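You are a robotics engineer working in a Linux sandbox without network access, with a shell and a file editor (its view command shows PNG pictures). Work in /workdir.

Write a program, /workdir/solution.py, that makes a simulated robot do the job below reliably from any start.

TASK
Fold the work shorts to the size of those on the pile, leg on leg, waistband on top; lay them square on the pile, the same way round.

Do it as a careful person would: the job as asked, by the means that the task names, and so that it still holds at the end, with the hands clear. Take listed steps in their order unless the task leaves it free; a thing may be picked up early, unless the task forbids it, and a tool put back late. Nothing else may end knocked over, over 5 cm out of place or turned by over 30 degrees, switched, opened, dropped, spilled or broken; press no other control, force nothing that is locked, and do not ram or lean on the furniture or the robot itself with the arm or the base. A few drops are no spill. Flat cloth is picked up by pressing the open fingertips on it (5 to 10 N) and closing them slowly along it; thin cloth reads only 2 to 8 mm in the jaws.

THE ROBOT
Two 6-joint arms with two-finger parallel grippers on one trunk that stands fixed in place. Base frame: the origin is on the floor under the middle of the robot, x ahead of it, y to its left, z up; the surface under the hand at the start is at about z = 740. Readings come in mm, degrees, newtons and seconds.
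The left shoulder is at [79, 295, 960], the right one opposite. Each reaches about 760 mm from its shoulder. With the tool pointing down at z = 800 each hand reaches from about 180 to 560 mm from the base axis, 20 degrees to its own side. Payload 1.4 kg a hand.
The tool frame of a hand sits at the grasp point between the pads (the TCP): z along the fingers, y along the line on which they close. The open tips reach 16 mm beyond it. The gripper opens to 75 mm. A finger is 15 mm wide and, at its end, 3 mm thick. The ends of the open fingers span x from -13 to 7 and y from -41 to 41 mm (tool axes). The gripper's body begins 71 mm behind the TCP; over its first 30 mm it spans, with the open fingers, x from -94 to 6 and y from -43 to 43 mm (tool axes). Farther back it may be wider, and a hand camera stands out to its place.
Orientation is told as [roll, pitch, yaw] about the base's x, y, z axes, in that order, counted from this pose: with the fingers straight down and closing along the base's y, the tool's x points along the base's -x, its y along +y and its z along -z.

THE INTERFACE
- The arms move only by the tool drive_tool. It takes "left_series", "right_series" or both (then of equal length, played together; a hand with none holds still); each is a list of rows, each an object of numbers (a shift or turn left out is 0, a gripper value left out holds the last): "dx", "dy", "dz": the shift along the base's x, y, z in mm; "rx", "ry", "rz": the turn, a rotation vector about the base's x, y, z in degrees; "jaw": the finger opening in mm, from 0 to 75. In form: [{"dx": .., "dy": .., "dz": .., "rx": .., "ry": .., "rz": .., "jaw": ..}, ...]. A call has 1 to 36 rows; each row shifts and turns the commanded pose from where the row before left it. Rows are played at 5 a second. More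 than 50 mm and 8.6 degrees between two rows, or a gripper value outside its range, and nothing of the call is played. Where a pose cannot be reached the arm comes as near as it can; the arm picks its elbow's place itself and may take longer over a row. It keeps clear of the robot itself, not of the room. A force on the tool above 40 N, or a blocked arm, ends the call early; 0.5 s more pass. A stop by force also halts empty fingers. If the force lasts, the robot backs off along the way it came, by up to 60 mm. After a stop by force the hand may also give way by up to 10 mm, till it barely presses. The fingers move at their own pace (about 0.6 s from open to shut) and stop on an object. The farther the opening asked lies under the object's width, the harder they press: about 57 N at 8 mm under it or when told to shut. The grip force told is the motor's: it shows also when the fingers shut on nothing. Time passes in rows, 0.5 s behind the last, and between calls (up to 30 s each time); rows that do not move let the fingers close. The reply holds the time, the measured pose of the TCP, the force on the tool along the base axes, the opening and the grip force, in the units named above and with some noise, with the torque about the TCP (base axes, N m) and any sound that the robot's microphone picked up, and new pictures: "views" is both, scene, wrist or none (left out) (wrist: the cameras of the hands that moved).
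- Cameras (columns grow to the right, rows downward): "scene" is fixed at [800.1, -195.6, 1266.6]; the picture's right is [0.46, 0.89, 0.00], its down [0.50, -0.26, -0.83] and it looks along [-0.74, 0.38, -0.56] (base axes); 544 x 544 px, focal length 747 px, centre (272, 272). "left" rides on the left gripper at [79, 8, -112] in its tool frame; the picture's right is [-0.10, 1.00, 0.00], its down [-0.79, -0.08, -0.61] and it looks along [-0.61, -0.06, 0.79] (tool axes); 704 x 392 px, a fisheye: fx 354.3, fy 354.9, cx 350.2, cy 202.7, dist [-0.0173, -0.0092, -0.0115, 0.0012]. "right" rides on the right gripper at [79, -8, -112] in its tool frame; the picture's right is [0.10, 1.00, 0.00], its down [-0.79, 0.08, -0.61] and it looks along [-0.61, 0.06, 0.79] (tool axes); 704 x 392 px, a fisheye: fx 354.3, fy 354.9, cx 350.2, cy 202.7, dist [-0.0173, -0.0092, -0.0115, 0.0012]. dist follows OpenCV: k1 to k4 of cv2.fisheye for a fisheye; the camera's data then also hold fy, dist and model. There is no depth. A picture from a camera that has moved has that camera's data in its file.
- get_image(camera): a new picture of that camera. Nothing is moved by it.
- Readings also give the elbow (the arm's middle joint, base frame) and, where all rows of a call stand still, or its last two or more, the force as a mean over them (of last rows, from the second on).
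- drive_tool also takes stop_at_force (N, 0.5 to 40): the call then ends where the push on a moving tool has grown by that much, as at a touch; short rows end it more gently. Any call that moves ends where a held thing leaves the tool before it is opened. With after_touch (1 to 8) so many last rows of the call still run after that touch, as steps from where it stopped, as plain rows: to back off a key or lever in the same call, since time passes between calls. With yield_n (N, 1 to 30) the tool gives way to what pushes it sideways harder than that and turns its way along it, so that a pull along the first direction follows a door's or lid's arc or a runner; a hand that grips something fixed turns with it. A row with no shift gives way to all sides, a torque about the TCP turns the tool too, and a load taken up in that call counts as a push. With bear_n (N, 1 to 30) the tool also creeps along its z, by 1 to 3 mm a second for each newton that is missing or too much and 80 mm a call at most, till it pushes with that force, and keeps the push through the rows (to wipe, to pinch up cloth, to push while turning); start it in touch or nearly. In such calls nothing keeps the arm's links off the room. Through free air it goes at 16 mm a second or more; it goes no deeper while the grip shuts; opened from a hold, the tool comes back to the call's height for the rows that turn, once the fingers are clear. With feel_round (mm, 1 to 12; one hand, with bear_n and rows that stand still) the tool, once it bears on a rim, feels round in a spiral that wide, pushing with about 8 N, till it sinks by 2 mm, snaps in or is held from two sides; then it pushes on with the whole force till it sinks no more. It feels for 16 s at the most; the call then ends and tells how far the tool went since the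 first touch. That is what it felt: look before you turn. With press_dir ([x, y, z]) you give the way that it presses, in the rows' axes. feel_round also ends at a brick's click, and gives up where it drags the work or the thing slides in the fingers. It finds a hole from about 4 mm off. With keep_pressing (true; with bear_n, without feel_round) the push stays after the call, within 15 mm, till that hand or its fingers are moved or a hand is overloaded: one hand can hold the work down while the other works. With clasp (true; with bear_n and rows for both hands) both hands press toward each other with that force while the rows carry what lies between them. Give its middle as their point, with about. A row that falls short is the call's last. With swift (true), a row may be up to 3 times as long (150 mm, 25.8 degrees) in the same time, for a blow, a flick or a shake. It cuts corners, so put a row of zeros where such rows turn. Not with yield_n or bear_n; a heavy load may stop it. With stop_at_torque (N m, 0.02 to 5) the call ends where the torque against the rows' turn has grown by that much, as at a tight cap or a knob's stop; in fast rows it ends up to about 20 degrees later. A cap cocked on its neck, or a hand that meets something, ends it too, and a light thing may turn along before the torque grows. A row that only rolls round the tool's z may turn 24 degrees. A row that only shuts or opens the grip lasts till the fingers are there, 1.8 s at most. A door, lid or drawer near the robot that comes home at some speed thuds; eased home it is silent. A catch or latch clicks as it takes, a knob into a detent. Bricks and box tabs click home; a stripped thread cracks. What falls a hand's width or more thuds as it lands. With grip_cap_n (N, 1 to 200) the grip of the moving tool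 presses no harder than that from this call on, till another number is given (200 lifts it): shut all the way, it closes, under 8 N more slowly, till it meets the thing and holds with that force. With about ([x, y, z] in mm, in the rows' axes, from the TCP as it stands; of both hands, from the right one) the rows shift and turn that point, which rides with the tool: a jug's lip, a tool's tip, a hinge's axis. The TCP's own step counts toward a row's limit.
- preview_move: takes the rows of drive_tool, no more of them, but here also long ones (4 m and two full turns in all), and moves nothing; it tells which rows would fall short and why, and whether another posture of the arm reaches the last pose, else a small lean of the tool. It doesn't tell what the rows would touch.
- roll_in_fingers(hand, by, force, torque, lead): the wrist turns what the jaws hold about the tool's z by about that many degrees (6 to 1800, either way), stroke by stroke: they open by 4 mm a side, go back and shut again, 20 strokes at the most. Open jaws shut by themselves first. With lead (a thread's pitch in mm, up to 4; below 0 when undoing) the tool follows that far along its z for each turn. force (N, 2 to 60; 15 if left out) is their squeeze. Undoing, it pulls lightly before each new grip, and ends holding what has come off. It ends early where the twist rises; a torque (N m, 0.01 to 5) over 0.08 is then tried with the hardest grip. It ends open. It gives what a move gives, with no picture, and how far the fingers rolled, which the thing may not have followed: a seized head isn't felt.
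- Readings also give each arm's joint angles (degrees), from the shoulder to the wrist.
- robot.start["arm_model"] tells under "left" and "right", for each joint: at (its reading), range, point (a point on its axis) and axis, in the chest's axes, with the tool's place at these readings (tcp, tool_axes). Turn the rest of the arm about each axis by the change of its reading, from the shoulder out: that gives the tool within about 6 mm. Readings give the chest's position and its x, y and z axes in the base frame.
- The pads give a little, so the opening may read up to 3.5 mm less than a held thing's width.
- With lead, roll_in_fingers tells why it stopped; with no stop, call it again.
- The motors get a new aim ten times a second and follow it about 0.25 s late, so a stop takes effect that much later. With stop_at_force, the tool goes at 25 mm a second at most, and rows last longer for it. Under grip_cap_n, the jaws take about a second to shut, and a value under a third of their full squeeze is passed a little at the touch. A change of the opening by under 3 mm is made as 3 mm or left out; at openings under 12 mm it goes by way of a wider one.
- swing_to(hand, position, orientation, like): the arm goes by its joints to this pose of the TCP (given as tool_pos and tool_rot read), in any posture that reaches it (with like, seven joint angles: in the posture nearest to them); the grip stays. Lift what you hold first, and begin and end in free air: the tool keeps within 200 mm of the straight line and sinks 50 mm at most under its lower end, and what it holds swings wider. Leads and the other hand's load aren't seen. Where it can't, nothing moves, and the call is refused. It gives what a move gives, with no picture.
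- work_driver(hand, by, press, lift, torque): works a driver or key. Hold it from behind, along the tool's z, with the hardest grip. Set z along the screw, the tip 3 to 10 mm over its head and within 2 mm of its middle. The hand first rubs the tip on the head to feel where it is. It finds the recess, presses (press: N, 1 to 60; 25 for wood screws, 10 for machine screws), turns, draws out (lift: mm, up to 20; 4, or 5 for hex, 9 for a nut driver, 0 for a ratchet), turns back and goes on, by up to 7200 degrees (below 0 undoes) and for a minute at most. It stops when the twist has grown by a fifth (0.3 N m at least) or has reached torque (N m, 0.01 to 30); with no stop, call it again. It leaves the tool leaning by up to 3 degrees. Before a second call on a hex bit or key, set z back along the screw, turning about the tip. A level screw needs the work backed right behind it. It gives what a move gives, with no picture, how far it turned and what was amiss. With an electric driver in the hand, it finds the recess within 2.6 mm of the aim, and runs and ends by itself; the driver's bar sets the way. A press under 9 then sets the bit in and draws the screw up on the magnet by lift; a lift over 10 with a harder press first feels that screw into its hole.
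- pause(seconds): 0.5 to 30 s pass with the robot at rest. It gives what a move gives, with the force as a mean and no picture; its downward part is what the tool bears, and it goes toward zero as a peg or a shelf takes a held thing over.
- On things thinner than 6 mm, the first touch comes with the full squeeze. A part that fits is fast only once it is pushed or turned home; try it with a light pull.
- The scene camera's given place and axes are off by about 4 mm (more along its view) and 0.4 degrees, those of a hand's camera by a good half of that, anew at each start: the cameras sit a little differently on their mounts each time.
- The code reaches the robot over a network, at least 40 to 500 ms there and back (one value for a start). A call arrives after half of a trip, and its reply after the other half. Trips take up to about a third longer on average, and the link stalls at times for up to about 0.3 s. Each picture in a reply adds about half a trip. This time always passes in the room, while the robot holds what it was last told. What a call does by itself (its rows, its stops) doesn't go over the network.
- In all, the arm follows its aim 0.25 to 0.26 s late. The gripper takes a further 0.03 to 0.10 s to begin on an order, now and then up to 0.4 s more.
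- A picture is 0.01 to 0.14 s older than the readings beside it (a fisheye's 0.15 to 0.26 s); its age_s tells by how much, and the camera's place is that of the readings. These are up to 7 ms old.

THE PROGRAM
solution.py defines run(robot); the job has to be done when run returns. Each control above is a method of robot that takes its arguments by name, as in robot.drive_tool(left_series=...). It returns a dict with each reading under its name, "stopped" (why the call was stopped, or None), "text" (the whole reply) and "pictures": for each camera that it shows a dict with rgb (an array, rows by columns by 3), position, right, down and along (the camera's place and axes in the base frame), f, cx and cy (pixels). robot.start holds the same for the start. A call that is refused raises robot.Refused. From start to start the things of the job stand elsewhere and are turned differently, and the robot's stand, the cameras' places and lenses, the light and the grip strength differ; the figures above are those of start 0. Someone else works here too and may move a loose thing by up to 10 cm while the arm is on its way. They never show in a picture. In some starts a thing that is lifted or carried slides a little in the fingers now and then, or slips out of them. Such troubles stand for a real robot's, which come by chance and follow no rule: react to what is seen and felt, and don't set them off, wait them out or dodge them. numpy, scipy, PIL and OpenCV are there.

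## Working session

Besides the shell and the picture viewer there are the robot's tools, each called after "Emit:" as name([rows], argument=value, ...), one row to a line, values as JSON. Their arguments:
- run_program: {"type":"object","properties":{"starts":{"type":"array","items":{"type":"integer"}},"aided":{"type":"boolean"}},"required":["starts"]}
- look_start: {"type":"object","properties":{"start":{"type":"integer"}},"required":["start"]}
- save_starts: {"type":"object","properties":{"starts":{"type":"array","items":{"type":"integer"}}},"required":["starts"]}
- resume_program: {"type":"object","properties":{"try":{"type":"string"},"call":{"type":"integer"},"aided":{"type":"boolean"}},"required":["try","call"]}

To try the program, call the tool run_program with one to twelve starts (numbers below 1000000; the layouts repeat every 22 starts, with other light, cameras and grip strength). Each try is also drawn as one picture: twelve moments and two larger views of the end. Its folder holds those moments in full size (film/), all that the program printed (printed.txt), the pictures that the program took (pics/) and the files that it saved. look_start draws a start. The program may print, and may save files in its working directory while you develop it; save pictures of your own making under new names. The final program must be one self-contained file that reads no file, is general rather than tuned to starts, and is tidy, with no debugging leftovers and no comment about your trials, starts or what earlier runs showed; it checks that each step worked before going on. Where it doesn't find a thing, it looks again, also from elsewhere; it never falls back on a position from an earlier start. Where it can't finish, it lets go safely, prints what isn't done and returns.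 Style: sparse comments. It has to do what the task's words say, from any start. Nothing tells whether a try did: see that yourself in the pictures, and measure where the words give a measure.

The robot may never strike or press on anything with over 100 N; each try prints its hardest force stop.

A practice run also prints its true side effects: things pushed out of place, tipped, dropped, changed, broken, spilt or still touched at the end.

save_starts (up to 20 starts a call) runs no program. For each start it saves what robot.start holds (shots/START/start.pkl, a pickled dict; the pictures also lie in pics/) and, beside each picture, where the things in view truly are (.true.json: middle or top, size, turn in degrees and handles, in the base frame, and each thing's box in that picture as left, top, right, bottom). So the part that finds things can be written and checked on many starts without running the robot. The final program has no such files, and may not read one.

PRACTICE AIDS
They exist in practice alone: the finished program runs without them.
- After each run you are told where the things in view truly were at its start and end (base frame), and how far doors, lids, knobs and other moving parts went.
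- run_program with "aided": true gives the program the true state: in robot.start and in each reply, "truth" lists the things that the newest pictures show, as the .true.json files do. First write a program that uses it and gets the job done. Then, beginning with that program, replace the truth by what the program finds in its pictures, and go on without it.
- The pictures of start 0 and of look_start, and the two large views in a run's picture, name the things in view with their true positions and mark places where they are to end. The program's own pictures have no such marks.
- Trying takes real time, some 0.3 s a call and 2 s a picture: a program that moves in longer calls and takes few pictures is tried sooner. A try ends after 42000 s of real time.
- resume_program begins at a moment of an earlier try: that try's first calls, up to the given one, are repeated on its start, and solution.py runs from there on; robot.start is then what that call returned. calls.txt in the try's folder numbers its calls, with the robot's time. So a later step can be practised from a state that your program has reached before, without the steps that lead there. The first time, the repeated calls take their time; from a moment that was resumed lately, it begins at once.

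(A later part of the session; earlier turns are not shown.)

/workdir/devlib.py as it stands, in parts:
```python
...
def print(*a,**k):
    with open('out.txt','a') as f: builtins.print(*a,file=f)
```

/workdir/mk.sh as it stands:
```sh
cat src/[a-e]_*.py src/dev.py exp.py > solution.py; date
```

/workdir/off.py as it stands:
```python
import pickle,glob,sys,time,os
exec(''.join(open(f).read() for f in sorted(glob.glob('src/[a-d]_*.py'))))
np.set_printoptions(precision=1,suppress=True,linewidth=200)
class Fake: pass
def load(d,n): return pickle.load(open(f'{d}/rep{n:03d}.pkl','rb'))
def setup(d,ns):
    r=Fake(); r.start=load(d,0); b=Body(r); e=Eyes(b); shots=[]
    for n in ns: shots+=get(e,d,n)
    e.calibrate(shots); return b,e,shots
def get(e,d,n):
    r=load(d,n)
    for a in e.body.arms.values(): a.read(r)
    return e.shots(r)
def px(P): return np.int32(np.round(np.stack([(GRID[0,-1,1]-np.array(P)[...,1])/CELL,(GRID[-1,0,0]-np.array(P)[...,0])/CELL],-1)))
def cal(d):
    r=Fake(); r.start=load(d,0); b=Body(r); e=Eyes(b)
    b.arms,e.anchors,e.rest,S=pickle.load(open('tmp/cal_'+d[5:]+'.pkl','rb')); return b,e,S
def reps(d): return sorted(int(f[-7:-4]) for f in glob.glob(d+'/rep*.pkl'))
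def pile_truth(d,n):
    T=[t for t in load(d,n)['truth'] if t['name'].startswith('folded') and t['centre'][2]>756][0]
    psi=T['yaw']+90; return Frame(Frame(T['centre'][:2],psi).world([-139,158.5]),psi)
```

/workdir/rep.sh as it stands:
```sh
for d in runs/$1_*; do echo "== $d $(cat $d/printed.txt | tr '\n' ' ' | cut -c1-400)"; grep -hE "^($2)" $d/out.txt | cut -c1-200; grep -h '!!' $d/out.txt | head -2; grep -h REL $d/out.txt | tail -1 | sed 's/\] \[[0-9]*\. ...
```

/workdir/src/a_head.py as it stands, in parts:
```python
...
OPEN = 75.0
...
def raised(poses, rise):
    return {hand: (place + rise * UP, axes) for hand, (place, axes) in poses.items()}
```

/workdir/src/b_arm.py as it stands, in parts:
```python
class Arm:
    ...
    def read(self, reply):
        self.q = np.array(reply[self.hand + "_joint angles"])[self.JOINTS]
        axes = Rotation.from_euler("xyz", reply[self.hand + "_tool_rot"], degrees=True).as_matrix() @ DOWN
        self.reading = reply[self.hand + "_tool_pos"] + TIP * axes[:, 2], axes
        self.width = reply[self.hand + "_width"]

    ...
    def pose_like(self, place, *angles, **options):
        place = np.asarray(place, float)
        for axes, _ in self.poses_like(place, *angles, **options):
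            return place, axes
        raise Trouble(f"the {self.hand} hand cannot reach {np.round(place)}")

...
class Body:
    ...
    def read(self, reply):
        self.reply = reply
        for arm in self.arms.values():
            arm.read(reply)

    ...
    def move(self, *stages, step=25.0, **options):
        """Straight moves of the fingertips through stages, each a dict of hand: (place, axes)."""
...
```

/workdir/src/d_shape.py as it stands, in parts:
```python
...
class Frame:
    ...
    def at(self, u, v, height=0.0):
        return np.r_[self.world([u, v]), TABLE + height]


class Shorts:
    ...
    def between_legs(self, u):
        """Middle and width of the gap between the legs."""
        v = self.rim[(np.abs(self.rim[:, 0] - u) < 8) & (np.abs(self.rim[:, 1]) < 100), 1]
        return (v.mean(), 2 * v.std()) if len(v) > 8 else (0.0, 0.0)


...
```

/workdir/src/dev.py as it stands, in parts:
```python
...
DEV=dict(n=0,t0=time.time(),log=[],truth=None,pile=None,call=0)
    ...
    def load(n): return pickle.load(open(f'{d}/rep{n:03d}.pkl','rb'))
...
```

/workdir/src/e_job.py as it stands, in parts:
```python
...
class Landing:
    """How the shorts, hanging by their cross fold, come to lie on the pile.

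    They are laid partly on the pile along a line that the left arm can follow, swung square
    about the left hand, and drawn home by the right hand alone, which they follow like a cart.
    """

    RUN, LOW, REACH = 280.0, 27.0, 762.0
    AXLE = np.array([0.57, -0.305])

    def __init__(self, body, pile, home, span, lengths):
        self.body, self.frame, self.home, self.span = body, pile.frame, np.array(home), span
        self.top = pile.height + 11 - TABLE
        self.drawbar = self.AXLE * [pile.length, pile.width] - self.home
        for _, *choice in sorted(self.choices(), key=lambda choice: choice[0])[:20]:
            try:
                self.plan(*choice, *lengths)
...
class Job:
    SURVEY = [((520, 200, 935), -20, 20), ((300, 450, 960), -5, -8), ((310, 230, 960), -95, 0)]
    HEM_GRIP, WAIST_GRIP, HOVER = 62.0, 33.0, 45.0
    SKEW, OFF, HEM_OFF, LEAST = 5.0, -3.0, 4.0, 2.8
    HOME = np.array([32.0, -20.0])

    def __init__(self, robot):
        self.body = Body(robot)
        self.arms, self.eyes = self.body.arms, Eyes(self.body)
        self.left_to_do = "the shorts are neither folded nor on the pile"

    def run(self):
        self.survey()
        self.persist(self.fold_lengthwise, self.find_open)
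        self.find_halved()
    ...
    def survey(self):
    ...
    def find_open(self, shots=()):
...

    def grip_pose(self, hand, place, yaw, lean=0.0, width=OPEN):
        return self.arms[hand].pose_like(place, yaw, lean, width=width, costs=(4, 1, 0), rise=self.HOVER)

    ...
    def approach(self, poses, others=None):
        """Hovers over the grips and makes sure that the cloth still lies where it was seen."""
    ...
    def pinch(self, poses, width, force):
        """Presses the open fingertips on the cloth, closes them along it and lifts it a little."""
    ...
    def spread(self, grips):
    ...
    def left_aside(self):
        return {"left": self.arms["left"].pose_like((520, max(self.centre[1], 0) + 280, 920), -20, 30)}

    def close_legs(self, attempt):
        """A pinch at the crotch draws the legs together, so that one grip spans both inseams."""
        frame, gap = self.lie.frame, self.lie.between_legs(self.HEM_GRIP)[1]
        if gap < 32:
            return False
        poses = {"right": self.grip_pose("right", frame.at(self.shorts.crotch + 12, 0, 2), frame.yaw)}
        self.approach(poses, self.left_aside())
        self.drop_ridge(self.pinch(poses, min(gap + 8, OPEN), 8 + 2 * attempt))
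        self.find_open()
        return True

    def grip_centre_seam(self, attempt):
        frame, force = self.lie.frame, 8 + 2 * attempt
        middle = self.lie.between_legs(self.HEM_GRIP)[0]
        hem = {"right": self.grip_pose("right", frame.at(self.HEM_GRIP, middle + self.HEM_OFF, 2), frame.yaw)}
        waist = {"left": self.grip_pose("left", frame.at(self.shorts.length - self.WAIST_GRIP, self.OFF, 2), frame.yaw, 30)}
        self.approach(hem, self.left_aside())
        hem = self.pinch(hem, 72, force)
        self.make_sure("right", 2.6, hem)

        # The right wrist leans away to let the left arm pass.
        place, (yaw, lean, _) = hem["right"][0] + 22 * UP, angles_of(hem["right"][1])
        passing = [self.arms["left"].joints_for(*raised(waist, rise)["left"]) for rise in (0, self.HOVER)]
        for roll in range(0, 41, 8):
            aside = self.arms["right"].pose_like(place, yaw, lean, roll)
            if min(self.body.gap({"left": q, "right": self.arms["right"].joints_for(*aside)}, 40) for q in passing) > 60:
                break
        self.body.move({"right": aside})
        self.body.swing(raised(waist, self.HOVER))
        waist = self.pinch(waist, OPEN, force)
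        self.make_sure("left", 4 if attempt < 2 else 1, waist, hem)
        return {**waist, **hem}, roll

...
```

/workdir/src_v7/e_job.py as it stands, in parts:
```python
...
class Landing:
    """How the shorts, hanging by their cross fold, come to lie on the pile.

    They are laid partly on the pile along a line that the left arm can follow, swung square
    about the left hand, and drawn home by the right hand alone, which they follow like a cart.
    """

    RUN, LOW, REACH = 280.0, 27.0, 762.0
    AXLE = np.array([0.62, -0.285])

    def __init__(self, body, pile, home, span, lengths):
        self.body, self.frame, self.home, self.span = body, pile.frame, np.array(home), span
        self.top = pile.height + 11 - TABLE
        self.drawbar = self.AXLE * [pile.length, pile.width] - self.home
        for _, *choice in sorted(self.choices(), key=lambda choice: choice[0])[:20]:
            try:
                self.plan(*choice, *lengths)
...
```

View /workdir/tmp/a.png

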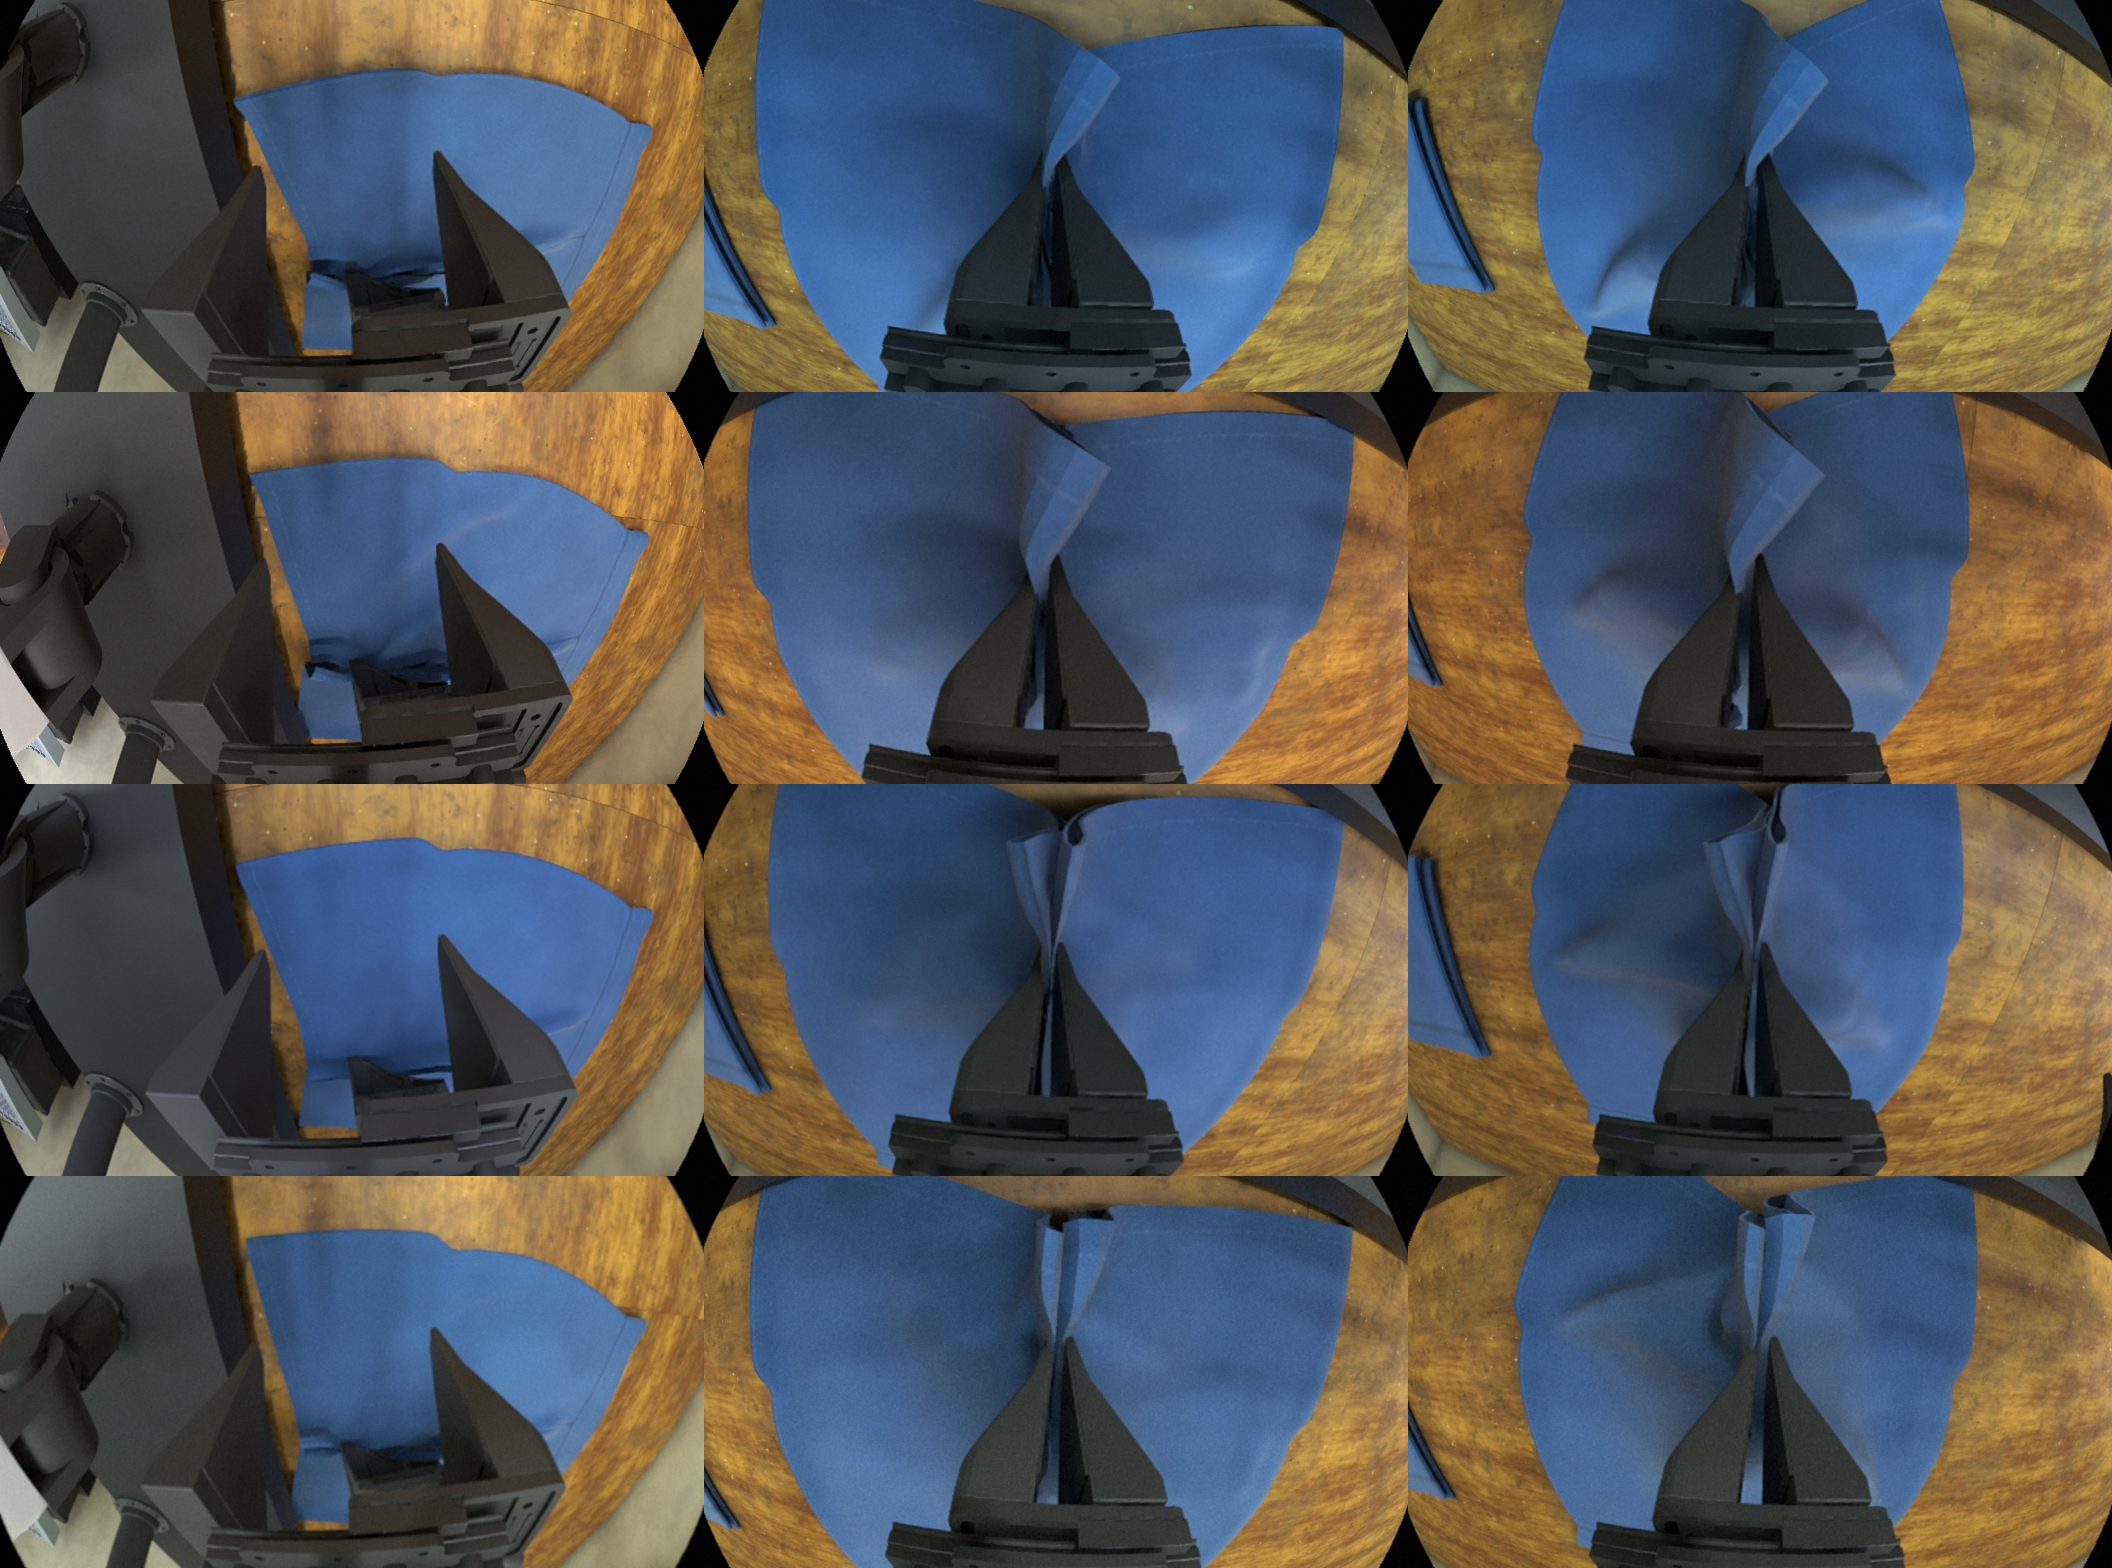

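```bash
cd /workdir; for d in runs/035_* runs/030_* runs/029_* runs/028_*; do echo -n "${d#runs/} "; grep '^OPEN' $d/out.txt | sed -E 's/.*crotch ([0-9.]+) gap (\[[^]]*\]).*/c\1 \2/' | tr '\n' ' '; python3 t40.py $d | sed -E 's/.*\] ([0-9.]+) -> hem (\[[^]]*\]).*/ w\1 hem \2/'; done; cat t53.py
```

```text
035_start276 c184.2 [ 0.  54.6] c13.1 [0.8 4.5]  w4.4 hem [ 74.8 186.6]
035_start278 c184.0 [ 0.5 55.1] c4.1 [0. 0.]  w4.8 hem [ 8.5 22.5]
035_start280 c183.6 [ 0.1 55.1] c475.3 [0. 0.]  w3.7 hem [3.4 6.2]
035_start281 c184.0 [-0.4 54.6] c170.0 [10.4 77.9] c5.7 [5.9 5.7]  w4.0 hem [-26.   21.6]
035_start283 c184.1 [-0.  55.1] c7.3 [0. 0.]  w7.0 hem [-5.6 10.7]
035_start284 c184.9 [ 0.5 54.5] c6.8 [0. 0.]  w3.7 hem [-5.6 10.7]
035_start286 c187.0 [-0.  55.6] c50.9 [ 1.7 12.2]  w3.5 hem [-13.9  25.5]
035_start288 c183.3 [ 1.9 55.3] c4.6 [0. 0.]  w9.9 hem [37.  15.9]
035_start289 c184.4 [ 0.8 55.5] c4.0 [0. 0.]  w3.6 hem [-3.1 17.2]
035_start290 c187.7 [ 0.7 55.1] c10.5 [-0.4  4.7]  w5.1 hem [-23.   26.9]
035_start292 c183.7 [ 0.8 54.8] c9.3 [0. 0.]  w3.8 hem [1.2 6. ]
035_start295 c184.1 [ 0.7 55.6] c172.0 [ 4.5 76. ] c3.4 [3.9 4.7]  w4.1 hem [-20.1  20.4]
030_start221 c184.9 [ 0.3 55.6] c174.1 [ 2.2 72.6] c0.4 [0. 0.]  w3.6 hem [ 0.5 12.6]
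030_start229 c184.0 [ 0.4 54.8] c171.3 [ 4.5 73.8] c3.7 [0. 0.]  w5.0 hem [-9.6  5.8]
030_start231 c186.0 [-0.9 54.6] c167.4 [ 0.7 49.9] OPEN [190.2  51.1] -1.0 len 468 crotch -0.3 gap [0. 0.] wall -828.0 ([[0, 283], [0, -283], [455, -195], [459, 186], [471, -7]], 776.0)  w6.1 hem [-15.8  17.7]
030_start237 c184.0 [ 0.3 55.3] c173.5 [ 0.1 73.6] c1.4 [0. 0.]  w6.4 hem [-9.4  3.5]
030_start238 c184.1 [-0.6 54.8] c170.4 [ 3.5 54.8] c2.7 [0. 0.] c15.1 [0. 0.]  w6.8 hem [-0.1 -3.2]
030_start243 c182.0 [-0.2 54.6] c173.5 [ 1.1 72.6] OPEN [190.4  58.9] -1.5 len 469 crotch -6.4 gap [0. 0.] wall -828.0 ([[11, 289], [3, -286], [463, -192], [458, 191], [475, 3]], 774.0) c21.4 [0. 0.] c8.0 [0. 0.]  w4.9 hem [-0.4 -9.5]
030_start251 c184.1 [ 0. 54.] c173.6 [ 1.  71.5] c3.8 [3.9 4.2]  w3.5 hem [-13.3  15.7]
030_start253 c186.0 [ 0.  55.6] c163.4 [-1.  47.7] c2.5 [0. 0.]  w6.5 hem [-16.   19.9]
030_start259 c182.1 [ 0.7 54.8] c169.8 [ 0.7 68.6] 030_start260 c184.0 [ 1. 56.] c172.1 [ 0.5 54.6] OPEN [181.   56.1] -2.9 len 468 crotch -1.2 gap [0. 0.] wall -836.0 ([[-1, 282], [0, -278], [453, -189], [455, 189], [471, 0]], 780.0)  w3.7 hem [49.7 24. ]
030_start273 c184.8 [ 0.7 55.3] c167.0 [ 6.1 71.1] c0.7 [0. 0.]  w3.4 hem [-16.2  13.6]
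030_start275 c182.3 [-0.4 54.8] c171.0 [ 0.5 51.2] c28.5 [-1.8  6.6]  w5.2 hem [-37.9  10. ]
029_start198 c185.0 [-0.7 54.8] c6.5 [0. 0.]  w3.8 hem [ 0.6 -9.8]
029_start199 c183.3 [ 0.1 52.6] c171.0 [ 5.4 68. ] OPEN [195.6  51.2] -0.2 len 470 crotch -1.6 gap [0. 0.] wall -826.0 ([[4, 291], [3, -287], [457, -190], [452, 193], [471, 4]], 780.0)  w5.2 hem [-8.3 14.9]
029_start200 c184.0 [-0.5 53.8] OPEN [188. -20.] -0.0 len 478 crotch -4.0 gap [0. 0.] wall -782.0 ([[-7, 265], [-6, -265], [461, -195], [461, 192], [481, 0]], 783.0)  w4.4 hem [-17.8  15.3]
029_start202 c186.1 [-0.5 55.1] c6.0 [0. 0.]  w3.7 hem [37.4  8.3]
029_start203 c184.8 [ 0.5 55.1] c4.0 [0. 0.]  w3.8 hem [-8.2  9.5]
029_start205 c183.8 [-0.  53.6] c473.0 [0. 0.]  w3.6 hem [-17.4  16.2]
029_start206 c184.0 [ 0.1 54. ] c0.6 [0. 0.]  w3.6 hem [-14.1  10.7]
029_start208 c183.1 [-1.6 51.1] OPEN [188.9 -14.2] -0.7 len 472 crotch -0.9 gap [0. 0.] wall -782.0 ([[-1, 280], [0, -279], [461, -193], [459, 189], [476, 0]], 780.0)  w3.6 hem [-1.8 -4.7]
029_start209 c186.0 [ 0.2 54.3] c59.8 [ 0.1 13.1]  w3.2 hem [-26.2  40.9]
029_start211 c187.9 [ 0.1 55.6] OPEN [188.9 -20.1] -0.2 len 475 crotch -0.9 gap [0. 0.] wall -786.0 ([[-1, 282], [2, -283], [464, -193], [462, 193], [479, 2]], 772.0)  w3.6 hem [-4.8  7.2]
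029_start213 c182.8 [ 1.3 53.8] c3.4 [0. 0.]  w4.1 hem [-4.7  1.8]
029_start215 c186.0 [-0.1 54.3] c174.3 [ 0.9 71. ] c10.9 [0. 0.]  w6.4 hem [-13.9  17. ]
028_start177 c182.1 [ 0.5 55.1] c174.0 [ 0.3 71.8] OPEN [198.6  50. ] -0.5 len 467 crotch -0.6 gap [0. 0.] wall -826.0 ([[3, 288], [2, -292], [456, -194], [453, 190], [471, 0]], 779.0) c16.4 [0. 0.]  w7.2 hem [-5.   9.4]
028_start179 c184.4 [ 0.4 55.1] c2.0 [0. 0.]  w3.6 hem [15.2  0.7]
028_start182 c182.0 [ 0.3 54.1] OPEN [190.  80.] -0.0 len 474 crotch -0.0 gap [0. 0.] wall -680.0 ([[0, 284], [-1, -282], [462, -195], [461, 192], [478, 0]], 778.0)  w3.6 hem [-15.9  14.6]
028_start185 c184.9 [ 0.3 54. ] c175.7 [-0.9 57.6] c0.6 [0.1 5.1]  w3.5 hem [-29.3  -3.9]
028_start186 c186.0 [ 0.  55.1] c2.5 [0. 0.]  w3.6 hem [ 22.3 -11.6]
028_start187 c185.9 [ 0.6 55.3] c169.9 [ 1.6 58.6] c7.7 [0. 0.]  w3.4 hem [-12.9   2.7]
028_start188 c183.9 [ 0.9 55.1] c5.6 [0. 0.]  w3.6 hem [  9.7 -11.1]
028_start191 c185.0 [ 0.3 55.1] c2.6 [0. 0.]  w4.1 hem [23.6 20. ]
028_start194 c182.1 [ 0.4 55.1] c172.4 [ 0.8 54.6] c1.1 [0. 0.] c32.4 [0. 0.]  w6.2 hem [-4.9  4. ]
028_start195 c185.7 [ 0.8 55.3] c2.0 [0. 0.]  w8.6 hem [-12.4   6.8]
028_start196 c184.0 [-0.2 54.6] OPEN [190. -22.] 0.0 len 476 crotch -0.0 gap [0. 0.] wall -784.0 ([[-1, 283], [-1, -282], [463, -194], [462, 193], [478, 2]], 772.0)  w3.6 hem [-4.8  7.2]
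028_start197 c184.4 [-0.5 55.1] OPEN [190. -19.] 0.0 len 470 crotch -2.0 gap [0. 0.] wall -780.0 ([[4, 288], [3, -287], [460, -194], [460, 188], [476, -1]], 779.0)  w3.6 hem [-3.1  8.7]
exec(open('t42.py').read().split("if __name__=='__main__':\n for")[0])
T=[]
for d in sys.argv[1:]:
    L=pickle.load(open(d+'/log.pkl','rb'))
    ks=[i for i,l in enumerate(L) if jawrows(l,'left')==[25,50]]
    if not ks: continue
    k=[i for i,l in enumerate(L[:ks[0]]) if jawrows(l,'right')[-2:]==[0,0]][-1]
    n=max(r for r in reps(d) if r<=k+1)
    e=np.array(cloth(L[ks[0]+1])['own_corners']); F=Frame(e[1,:2],20.7); off=F.local(e[0])
    im=load(d,n)['pictures']['right']['rgb'][:230,220:480,::-1].astype(np.float32)
    im=np.clip(im*130/np.median(im[...,0]),0,255).astype(np.uint8).copy()
    cv2.putText(im,f"{d[14:]} w{L[k]['right_width']} {off[0]:.0f}",(2,14),0,.5,(0,255,255),1)
    T.append((off[0],im))
T=[t[1] for t in sorted(T,key=lambda t:-t[0])]
while len(T)%7: T.append(0*T[0])
cv2.imwrite('tmp/a.png',np.vstack([np.hstack(T[i:i+7]) for i in range(0,len(T),7)]))
```

```bash
cd /workdir; cp -r src src_v8; python3 - <<'E'
import re
s=open('src/e_job.py').read()
s=s.replace("AXLE = np.array([0.57, -0.305])","AXLE = np.array([0.62, -0.285])")
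s=s.replace("    HOME = np.array([32.0, -20.0])\n","    HOME = np.array([32.0, -20.0])\n    MORE, ROLL = 8, 0\n")
s=s.replace("min(gap + 8, OPEN)","min(gap + self.MORE, OPEN)")
s=s.replace("def grip_pose(self, hand, place, yaw, lean=0.0, width=OPEN):\n        return self.arms[hand].pose_like(place, yaw, lean, width=width,","def grip_pose(self, hand, place, yaw, lean=0.0, roll=0.0):\n        return self.arms[hand].pose_like(place, yaw, lean, roll, width=OPEN,")
s=s.replace("middle + self.HEM_OFF, 2), frame.yaw)}","middle + self.HEM_OFF, 2), frame.yaw, 0, self.ROLL)}")
open('src/e_job.py','w').write(s)
E
diff src/e_job.py src_v8/e_job.py; cp exp_main.py exp.py; cat >> exp.py <<'E'

VAR={n:dict(MORE=-8,ROLL=1.5*(i%2),HEM_OFF=2.0) for i,n in enumerate([276,288,202,191,186,166,179,278,290,280,209,188])}
def hem_test(s):
    s.survey()
    for k in range(3):
        if s.close_legs(0): s.close_legs(0)
        frame=s.lie.frame; middle=s.lie.between_legs(s.HEM_GRIP)[0]
        hem={"right": s.grip_pose("right", frame.at(s.HEM_GRIP, middle+s.HEM_OFF, 2), frame.yaw,0,s.ROLL)}
        s.approach(hem,s.left_aside())
        hem=s.pinch(hem,72,8)
        s.body.move(raised(hem,31),views='wrist',rest=1); print('HEMPIC',k,DEV['call'],frame.origin,frame.yaw)
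        s.body.move(raised(hem,70),views='wrist',rest=1,step=15)
        if k<2: s.spread(hem); s.find_open()
    s.spread(hem)
Job.run=hem_test
E
sh mk.sh
```

```text
15c15
<     AXLE = np.array([0.62, -0.285])
---
>     AXLE = np.array([0.57, -0.305])
75d74
<     MORE, ROLL = 8, 0
193,194c192,193
<     def grip_pose(self, hand, place, yaw, lean=0.0, roll=0.0):
<         return self.arms[hand].pose_like(place, yaw, lean, roll, width=OPEN, costs=(4, 1, 0), rise=self.HOVER)
---
>     def grip_pose(self, hand, place, yaw, lean=0.0, width=OPEN):
>         return self.arms[hand].pose_like(place, yaw, lean, width=width, costs=(4, 1, 0), rise=self.HOVER)
288c287
<         self.drop_ridge(self.pinch(poses, min(gap + self.MORE, OPEN), 8 + 2 * attempt))
---
>         self.drop_ridge(self.pinch(poses, min(gap + 8, OPEN), 8 + 2 * attempt))
295c294
<         hem = {"right": self.grip_pose("right", frame.at(self.HEM_GRIP, middle + self.HEM_OFF, 2), frame.yaw, 0, self.ROLL)}
---
>         hem = {"right": self.grip_pose("right", frame.at(self.HEM_GRIP, middle + self.HEM_OFF, 2), frame.yaw)}
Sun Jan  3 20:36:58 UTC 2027
```

Emit:
run_program(starts=[276,288,202,191,186,166,179,278,290,280,209,188], aided=true)

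```text
start 276: the program ran to its end; ended at 179 s after 66 calls; force stops 0; side effects: none; picture: runs/036_start276/film.png
truly, at the start (base frame, mm): work shorts middle [428.0, 80.0, 743.0], its own corners (two of the hem, then the upper outer ends) [[190.0, 397.0, 747.0], [190.0, -237.0, 746.0], [670.0, -118.0, 747.0], [669.0, 275.0, 751.0]], the middle of its top edge [670.0, 80.0, 742.0], 100% lying open; folded work shorts middle [361.0, -455.0, 764.0], turned -94.0 degrees; folded work shorts middle [367.0, -449.0, 748.0], turned -96.0 degrees
truly, at the end (base frame, mm): work shorts middle [396.0, 81.0, 746.0], its own corners (two of the hem, then the upper outer ends) [[126.0, 266.0, 750.0], [131.0, -88.0, 753.0], [612.0, -112.0, 746.0], [617.0, 269.0, 751.0]], the middle of its top edge [646.0, 80.0, 742.0], 80% lying open

start 288: the program ran to its end; ended at 159 s after 64 calls; force stops 0; side effects: none; picture: runs/036_start288/film.png
truly, at the start (base frame, mm): work shorts middle [428.0, -20.0, 743.0], its own corners (two of the hem, then the upper outer ends) [[190.0, 297.0, 747.0], [190.0, -337.0, 746.0], [670.0, -218.0, 747.0], [669.0, 175.0, 751.0]], the middle of its top edge [670.0, -20.0, 742.0], 100% lying open; folded work shorts middle [338.0, -514.0, 764.0], turned -86.0 degrees; folded work shorts middle [343.0, -507.0, 748.0], turned -88.0 degrees
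truly, at the end (base frame, mm): work shorts middle [397.0, -17.0, 745.0], its own corners (two of the hem, then the upper outer ends) [[131.0, 162.0, 752.0], [124.0, -201.0, 749.0], [614.0, -214.0, 745.0], [622.0, 173.0, 750.0]], the middle of its top edge [651.0, -19.0, 742.0], 82% lying open; folded work shorts middle [338.0, -514.0, 764.0], turned -86.0 degrees; folded work shorts middle [343.0, -507.0, 748.0], turned -88.0 degrees

start 202: the program ran to its end; ended at 162 s after 67 calls; force stops 0; side effects: none; picture: runs/036_start202/film.png
truly, at the start (base frame, mm): work shorts middle [428.0, -20.0, 743.0], its own corners (two of the hem, then the upper outer ends) [[190.0, 297.0, 747.0], [190.0, -337.0, 746.0], [670.0, -218.0, 747.0], [669.0, 175.0, 751.0]], the middle of its top edge [670.0, -20.0, 742.0], 100% lying open; folded work shorts middle [412.0, -527.0, 764.0], turned -80.0 degrees; folded work shorts middle [416.0, -520.0, 748.0], turned -82.0 degrees
truly, at the end (base frame, mm): work shorts middle [397.0, -13.0, 746.0], its own corners (two of the hem, then the upper outer ends) [[144.0, 177.0, 756.0], [118.0, -194.0, 745.0], [608.0, -215.0, 746.0], [624.0, 168.0, 752.0]], the middle of its top edge [654.0, -22.0, 742.0], 82% lying open

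start 191: the program ran to its end; ended at 158 s after 65 calls; force stops 0; side effects: none; picture: runs/036_start191/film.png
truly, at the start (base frame, mm): work shorts middle [428.0, -20.0, 743.0], its own corners (two of the hem, then the upper outer ends) [[190.0, 297.0, 747.0], [190.0, -337.0, 746.0], [670.0, -218.0, 747.0], [669.0, 175.0, 751.0]], the middle of its top edge [670.0, -20.0, 742.0], 100% lying open; folded work shorts middle [315.0, -536.0, 764.0], turned -96.0 degrees; folded work shorts middle [321.0, -530.0, 748.0], turned -99.0 degrees
truly, at the end (base frame, mm): work shorts middle [389.0, -28.0, 747.0], its own corners (two of the hem, then the upper outer ends) [[111.0, 139.0, 746.0], [127.0, -211.0, 741.0], [614.0, -215.0, 746.0], [601.0, 170.0, 751.0]], the middle of its top edge [643.0, -20.0, 742.0], 80% lying open; folded work shorts middle [315.0, -536.0, 764.0], turned -96.0 degrees; folded work shorts middle [321.0, -530.0, 748.0], turned -99.0 degrees

start 186: the program ran to its end; ended at 166 s after 66 calls; force stops 0; side effects: none; picture: runs/036_start186/film.png
truly, at the start (base frame, mm): work shorts middle [428.0, -20.0, 743.0], its own corners (two of the hem, then the upper outer ends) [[190.0, 297.0, 747.0], [190.0, -337.0, 746.0], [670.0, -218.0, 747.0], [669.0, 175.0, 751.0]], the middle of its top edge [670.0, -20.0, 742.0], 100% lying open
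truly, at the end (base frame, mm): work shorts middle [403.0, 14.0, 746.0], its own corners (two of the hem, then the upper outer ends) [[156.0, 227.0, 742.0], [117.0, -102.0, 740.0], [598.0, -213.0, 746.0], [645.0, 172.0, 750.0]], the middle of its top edge [654.0, -22.0, 742.0], 80% lying open

start 166: the program ran to its end; ended at 185 s after 66 calls; force stops 0; side effects: none; picture: runs/036_start166/film.png
truly, at the start (base frame, mm): work shorts middle [428.0, 80.0, 743.0], its own corners (two of the hem, then the upper outer ends) [[190.0, 397.0, 747.0], [190.0, -237.0, 746.0], [670.0, -118.0, 747.0], [669.0, 275.0, 751.0]], the middle of its top edge [670.0, 80.0, 742.0], 100% lying open; folded work shorts middle [361.0, -455.0, 764.0], turned -94.0 degrees; folded work shorts middle [367.0, -449.0, 748.0], turned -96.0 degrees
truly, at the end (base frame, mm): work shorts middle [404.0, 78.0, 744.0], its own corners (two of the hem, then the upper outer ends) [[145.0, 319.0, 742.0], [142.0, -144.0, 742.0], [635.0, -121.0, 745.0], [633.0, 262.0, 750.0]], the middle of its top edge [645.0, 76.0, 742.0], 90% lying open

start 179: the program ran to its end; ended at 183 s after 65 calls; force stops 0; side effects: none; picture: runs/036_start179/film.png
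truly, at the start (base frame, mm): work shorts middle [428.0, -20.0, 743.0], its own corners (two of the hem, then the upper outer ends) [[190.0, 297.0, 747.0], [190.0, -337.0, 746.0], [670.0, -218.0, 747.0], [669.0, 175.0, 751.0]], the middle of its top edge [670.0, -20.0, 742.0], 100% lying open
truly, at the end (base frame, mm): work shorts middle [398.0, -18.0, 745.0], its own corners (two of the hem, then the upper outer ends) [[134.0, 184.0, 742.0], [128.0, -201.0, 752.0], [620.0, -214.0, 746.0], [620.0, 172.0, 750.0]], the middle of its top edge [655.0, -19.0, 742.0], 83% lying open

start 278: the program ran to its end; ended at 190 s after 65 calls; force stops 0; side effects: none; picture: runs/036_start278/film.png
truly, at the start (base frame, mm): work shorts middle [428.0, -20.0, 743.0], its own corners (two of the hem, then the upper outer ends) [[190.0, 297.0, 747.0], [190.0, -337.0, 746.0], [670.0, -218.0, 747.0], [669.0, 175.0, 751.0]], the middle of its top edge [670.0, -20.0, 742.0], 100% lying open; folded work shorts middle [426.0, -531.0, 764.0], turned -88.0 degrees; folded work shorts middle [431.0, -525.0, 748.0], turned -91.0 degrees
truly, at the end (base frame, mm): work shorts middle [386.0, -9.0, 745.0], its own corners (two of the hem, then the upper outer ends) [[127.0, 209.0, 750.0], [117.0, -201.0, 742.0], [604.0, -214.0, 746.0], [616.0, 172.0, 750.0]], the middle of its top edge [634.0, -19.0, 742.0], 85% lying open

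start 290: the program ran to its end; ended at 165 s after 65 calls; force stops 0; side effects: none; picture: runs/036_start290/film.png
truly, at the start (base frame, mm): work shorts middle [428.0, -20.0, 743.0], its own corners (two of the hem, then the upper outer ends) [[190.0, 297.0, 747.0], [190.0, -337.0, 746.0], [670.0, -218.0, 747.0], [669.0, 175.0, 751.0]], the middle of its top edge [670.0, -20.0, 742.0], 100% lying open; folded work shorts middle [412.0, -527.0, 764.0], turned -80.0 degrees; folded work shorts middle [416.0, -520.0, 748.0], turned -82.0 degrees
truly, at the end (base frame, mm): work shorts middle [405.0, -25.0, 745.0], its own corners (two of the hem, then the upper outer ends) [[141.0, 169.0, 755.0], [144.0, -248.0, 748.0], [631.0, -216.0, 745.0], [630.0, 171.0, 752.0]], the middle of its top edge [659.0, -20.0, 742.0], 86% lying open

start 280: the program ran to its end; ended at 179 s after 65 calls; force stops 0; side effects: none; picture: runs/036_start280/film.png
truly, at the start (base frame, mm): work shorts middle [428.0, -20.0, 743.0], its own corners (two of the hem, then the upper outer ends) [[190.0, 297.0, 747.0], [190.0, -337.0, 746.0], [670.0, -218.0, 747.0], [669.0, 175.0, 751.0]], the middle of its top edge [670.0, -20.0, 742.0], 100% lying open
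truly, at the end (base frame, mm): work shorts middle [395.0, -25.0, 746.0], its own corners (two of the hem, then the upper outer ends) [[123.0, 156.0, 751.0], [130.0, -220.0, 742.0], [619.0, -213.0, 746.0], [613.0, 173.0, 750.0]], the middle of its top edge [651.0, -18.0, 742.0], 83% lying open; folded work shorts middle [318.0, -519.0, 764.0], turned -86.0 degrees; folded work shorts middle [323.0, -513.0, 748.0], turned -89.0 degrees

start 209: the program ran to its end; ended at 169 s after 65 calls; force stops 0; side effects: none; picture: runs/036_start209/film.png
truly, at the start (base frame, mm): work shorts middle [428.0, -70.0, 743.0], its own corners (two of the hem, then the upper outer ends) [[190.0, 247.0, 747.0], [190.0, -387.0, 746.0], [670.0, -268.0, 747.0], [669.0, 125.0, 751.0]], the middle of its top edge [670.0, -70.0, 742.0], 100% lying open
truly, at the end (base frame, mm): work shorts middle [391.0, -61.0, 748.0], its own corners (two of the hem, then the upper outer ends) [[123.0, 93.0, 741.0], [116.0, -208.0, 741.0], [602.0, -260.0, 746.0], [611.0, 125.0, 750.0]], the middle of its top edge [644.0, -67.0, 742.0], 77% lying open

start 188: the program ran to its end; ended at 182 s after 66 calls; force stops 0; side effects: none; picture: runs/036_start188/film.png
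truly, at the start (base frame, mm): work shorts middle [428.0, 80.0, 743.0], its own corners (two of the hem, then the upper outer ends) [[190.0, 397.0, 747.0], [190.0, -237.0, 746.0], [670.0, -118.0, 747.0], [669.0, 275.0, 751.0]], the middle of its top edge [670.0, 80.0, 742.0], 100% lying open; folded work shorts middle [361.0, -455.0, 764.0], turned -94.0 degrees; folded work shorts middle [367.0, -449.0, 748.0], turned -96.0 degrees
truly, at the end (base frame, mm): work shorts middle [401.0, 64.0, 744.0], its own corners (two of the hem, then the upper outer ends) [[126.0, 282.0, 742.0], [150.0, -158.0, 746.0], [638.0, -123.0, 745.0], [619.0, 261.0, 750.0]], the middle of its top edge [640.0, 73.0, 742.0], 87% lying open; folded work shorts middle [361.0, -455.0, 764.0], turned -94.0 degrees; folded work shorts middle [367.0, -449.0, 748.0], turned -96.0 degrees
```

```bash
cd /workdir; cat > t55.py <<'E'
import pickle,cv2,numpy as np,glob,sys,re
k=int(sys.argv[1]); off=int(sys.argv[2]); T=[]
for d in sys.argv[3:]:
    txt=open(d+'/out.txt').read()
    m=re.findall(r'HEMPIC (\d) (\d+)',txt)
    n=int(m[k][1])+off
    r=pickle.load(open(f'{d}/rep{n:03d}.pkl','rb'))
    im=r['pictures']['right']['rgb'][:260,40:664,::-1].astype(np.float32)
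    im=np.clip(im*140/np.median(im[...,0]),0,255).astype(np.uint8).copy()
    cv2.putText(im,f"{d[14:]} w{r['right_width']}",(2,250),0,.7,(0,255,255),1); T.append(im)
while len(T)%3: T.append(0*T[0])
cv2.imwrite('tmp/a.png',np.vstack([np.hstack(T[i:i+3]) for i in range(0,len(T),3)]))
E
python3 t55.py 0 1 runs/036_*; sh rep.sh 036 'OPEN' | cut -c1-210
```

```text
== runs/036_start166 
OPEN [187.8  77. ] 0.5 len 481 crotch 184.2 gap [ 0.8 54.8] wall -680.0 ([[5, 320], [0, -314], [481, -199], [483, 194], [482, -1]], 758.0)
OPEN [188.  79.] 0.0 len 478 crotch 128.0 gap [ 1.8 19.9] wall -680.0 ([[1, 302], [-4, -292], [475, -197], [473, 194], [480, 0]], 760.0)
OPEN [174.  81.] 0.0 len 490 crotch 12.0 gap [-16.6   9.7] wall -680.0 ([[-8, 271], [-11, -255], [476, -199], [480, 194], [492, -1]], 770.0)
OPEN [158.2  75.9] 0.7 len 500 crotch 25.8 gap [0. 0.] wall -680.0 ([[-3, 249], [-8, -235], [478, -199], [488, 193], [503, -2]], 773.0)
    !! right hand out of reach, approached as far as the arm can: row 3 (row 3: the arm would meet the robot's body; short by 6.0 mm and 1.0 degrees)
== runs/036_start179 
OPEN [186. -20.] -0.0 len 479 crotch 184.0 gap [ 0.7 54.6] wall -780.0 ([[4, 317], [4, -317], [484, -198], [483, 195], [484, 0]], 758.0)
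OPEN [188.1 -19.9] -0.0 len 474 crotch 89.9 gap [ 0.7 16.2] wall -780.0 ([[0, 295], [0, -296], [473, -197], [472, 193], [481, 0]], 766.0)
OPEN [163.6 -11.4] -1.1 len 496 crotch 28.3 gap [0. 0.] wall -780.0 ([[-8, 235], [-7, -238], [484, -196], [482, 194], [503, 0]], 781.0)
OPEN [141.6 -22.2] 0.5 len 511 crotch 28.4 gap [0. 0.] wall -780.0 ([[5, 219], [4, -224], [493, -197], [497, 191], [520, -2]], 783.0)
== runs/036_start186 
OPEN [182.1 -18. ] -0.0 len 482 crotch 187.9 gap [-0.1 55.3] wall -784.0 ([[8, 315], [8, -319], [488, -200], [487, 193], [488, -2]], 758.0)
OPEN [186.  -18.9] -0.0 len 476 crotch 74.0 gap [ 0.4 15.2] wall -784.0 ([[2, 293], [2, -296], [475, -198], [474, 192], [483, -1]], 767.0)
OPEN [159.1   6.3] -3.1 len 499 crotch 21.0 gap [0. 0.] wall -784.0 ([[-6, 235], [-3, -234], [488, -197], [487, 193], [508, 0]], 776.0)
OPEN [150.3   9.9] -3.4 len 499 crotch 17.9 gap [0. 0.] wall -784.0 ([[-8, 204], [-6, -204], [483, -195], [481, 193], [509, 1]], 778.0)
== runs/036_start188 
OPEN [191.1  76.9] 0.5 len 480 crotch 184.9 gap [ 0.7 54.8] wall -682.0 ([[2, 320], [-4, -314], [477, -199], [480, 194], [479, -1]], 758.0)
OPEN [189.8  74. ] 0.7 len 474 crotch 8.3 gap [0. 0.] wall -682.0 ([[-3, 292], [-8, -282], [465, -196], [467, 191], [474, -1]], 767.0)
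OPEN [160.5  58.7] 2.8 len 501 crotch 27.5 gap [0. 0.] wall -682.0 ([[-3, 253], [-6, -243], [481, -200], [487, 192], [503, -3]], 777.0)
OPEN [158.4  55.5] 2.9 len 491 crotch 29.5 gap [0. 0.] wall -682.0 ([[-2, 257], [-8, -236], [479, -198], [481, 180], [490, -5]], 778.0)
    !! right hand out of reach, approached as far as the arm can: row 2 (row 2: the arm would meet the robot's body; short by 5.0 mm and 1.0 degrees)
== runs/036_start191 
OPEN [189.6 -20.1] -0.2 len 481 crotch 186.4 gap [ 0.7 55.3] wall -788.0 ([[-1, 317], [2, -317], [481, -196], [479, 197], [480, 2]], 758.0)
OPEN [192.5 -18.9] -0.2 len 474 crotch 31.5 gap [ 0.2 12.2] wall -788.0 ([[-7, 292], [-3, -293], [468, -195], [467, 194], [474, 1]], 763.0)
OPEN [163.9 -13.1] -0.9 len 499 crotch 30.0 gap [0. 0.] wall -788.0 ([[-13, 239], [-9, -238], [482, -197], [480, 196], [502, 1]], 776.0)
OPEN [157.4 -35.5] 2.0 len 497 crotch 6.6 gap [0. 0.] wall -788.0 ([[-18, 207], [-20, -205], [470, -195], [474, 194], [500, 0]], 785.0)
== runs/036_start202 
OPEN [188.7 -19.9] -0.2 len 480 crotch 185.3 gap [ 0.1 54.3] wall -772.0 ([[0, 317], [3, -317], [482, -196], [480, 197], [481, 2]], 758.0)
OPEN [191.1 -21.9] -0.2 len 475 crotch 88.9 gap [-0.4 17.2] wall -772.0 ([[-3, 295], [-1, -296], [472, -193], [468, 195], [478, 4]], 766.0)
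OPEN [159.1 -23.8] -0.2 len 503 crotch 32.8 gap [0. 0.] wall -772.0 ([[-2, 224], [-2, -236], [489, -191], [486, 197], [507, 6]], 775.0)
OPEN [145.3 -19.6] -0.7 len 509 crotch 30.6 gap [0. 0.] wall -772.0 ([[-4, 197], [-7, -207], [485, -190], [485, 196], [515, 5]], 785.0)
    !! right hand out of reach, approached as far as the arm can: row 1 (row 1: the arm can't take that pose from this posture; short by 0.0 mm and 3.0 degrees)
== runs/036_start209 
OPEN [190. -70.] 0.0 len 479 crotch 184.0 gap [ 0.4 54.3] wall -830.0 ([[0, 317], [0, -317], [480, -198], [479, 195], [480, 0]], 758.0)
OPEN [192. -70.] 0.0 len 474 crotch 70.0 gap [ 0.8 15.9] wall -830.0 ([[-4, 295], [-4, -295], [469, -196], [468, 192], [476, 0]], 767.0)
OPEN [166.6 -52. ] -2.1 len 498 crotch 29.5 gap [0. 0.] wall -830.0 ([[-10, 241], [-8, -238], [484, -198], [482, 194], [502, 0]], 773.0)
OPEN [140.5 -57.3] -1.1 len 507 crotch 19.5 gap [0. 0.] wall -830.0 ([[-13, 182], [-11, -179], [479, -197], [481, 191], [512, -1]], 793.0)
== runs/036_start276 
OPEN [191.7  77.7] 0.2 len 479 crotch 184.3 gap [ 0.2 54.8] wall -682.0 ([[-1, 319], [-3, -315], [478, -197], [478, 196], [478, 1]], 758.0)
OPEN [192.  79.] -0.0 len 476 crotch 62.0 gap [ 1.  15.7] wall -682.0 ([[-3, 301], [-6, -293], [468, -197], [468, 193], [476, 0]], 766.0)
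OPEN [169.5  94. ] -1.8 len 495 crotch 20.4 gap [0. 0.] wall -682.0 ([[-14, 252], [-13, -238], [478, -196], [477, 196], [498, 1]], 772.0)
OPEN [151.3  89.3] -1.1 len 502 crotch 30.6 gap [0. 0.] wall -682.0 ([[-17, 209], [-13, -197], [475, -196], [476, 193], [508, 0]], 779.0)
    !! right hand out of reach, approached as far as the arm can: row 2 (row 2: the arm would meet the robot's body; short by 4.0 mm and 1.0 degrees)
    !! right hand out of reach, approached as far as the arm can: row 3 (row 3: the arm would meet the robot's body; short by 7.0 mm and 1.0 degrees)
== runs/036_start278 
OPEN [186.2 -20.7] -0.2 len 479 crotch 183.8 gap [ 0.4 55.1] wall -780.0 ([[3, 318], [5, -316], [484, -196], [482, 197], [484, 2]], 758.0)
OPEN [189. -16.] -0.2 len 473 crotch 101.0 gap [ 0.2 19.4] wall -780.0 ([[2, 300], [4, -300], [468, -197], [472, 191], [478, -2]], 765.0)
OPEN [168.3  -1.9] -2.2 len 488 crotch 17.6 gap [0. 0.] wall -780.0 ([[-9, 257], [-10, -252], [478, -194], [480, 196], [495, 1]], 776.0)
OPEN [153.3  -0.7] -2.2 len 492 crotch 22.6 gap [-4.7  4.6] wall -780.0 ([[-17, 223], [-14, -220], [479, -197], [474, 192], [499, 0]], 785.0)
== runs/036_start280 
OPEN [188. -20.] 0.0 len 480 crotch 184.0 gap [-0.4 54.8] wall -784.0 ([[2, 317], [2, -317], [482, -198], [481, 195], [482, 0]], 758.0)
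OPEN [191.4 -21.9] 0.2 len 475 crotch 70.6 gap [-0.3 14.1] wall -784.0 ([[-2, 295], [-5, -293], [470, -197], [470, 194], [478, 0]], 767.0)
OPEN [173.  -15.9] -0.5 len 491 crotch 493.0 gap [0. 0.] wall -784.0 ([[-8, 257], [-10, -251], [478, -197], [481, 195], [496, 1]], 774.0)
OPEN [156.9 -29.1] 1.3 len 501 crotch 27.0 gap [0. 0.] wall -784.0 ([[-6, 222], [-11, -222], [477, -196], [485, 192], [507, -1]], 781.0)
== runs/036_start288 
OPEN [190. -18.] 0.0 len 479 crotch 184.0 gap [ 1.4 55.3] wall -778.0 ([[0, 315], [0, -319], [480, -200], [479, 193], [480, -2]], 758.0)
OPEN [192.  -17.9] 0.0 len 474 crotch 10.0 gap [ 2.6 11.5] wall -778.0 ([[-6, 291], [-5, -294], [468, -199], [468, 191], [476, -2]], 763.0)
OPEN [162.9 -10.2] -0.9 len 498 crotch 31.1 gap [0. 0.] wall -778.0 ([[-6, 227], [-7, -236], [483, -200], [484, 192], [502, -2]], 778.0)
OPEN [153.3 -13.9] -0.2 len 504 crotch 38.7 gap [0. 0.] wall -778.0 ([[-6, 200], [-11, -205], [478, -200], [485, 190], [509, -3]], 785.0)
== runs/036_start290 
OPEN [186.6 -18.7] -0.2 len 482 crotch 185.4 gap [-0.1 56. ] wall -786.0 ([[2, 316], [4, -318], [484, -198], [482, 195], [483, 0]], 758.0)
OPEN [190.  -21.9] 0.0 len 476 crotch 70.0 gap [ 0.8 15.9] wall -786.0 ([[-2, 294], [-2, -295], [472, -196], [470, 195], [479, 2]], 766.0)
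OPEN [152.1 -18.7] -0.5 len 510 crotch 41.8 gap [0. 0.] wall -786.0 ([[7, 230], [6, -238], [497, -195], [495, 195], [515, 2]], 774.0)
OPEN [146.  -31.3] 1.2 len 512 crotch 44.0 gap [0. 0.] wall -786.0 ([[7, 207], [1, -227], [492, -196], [495, 193], [518, 0]], 783.0)
```

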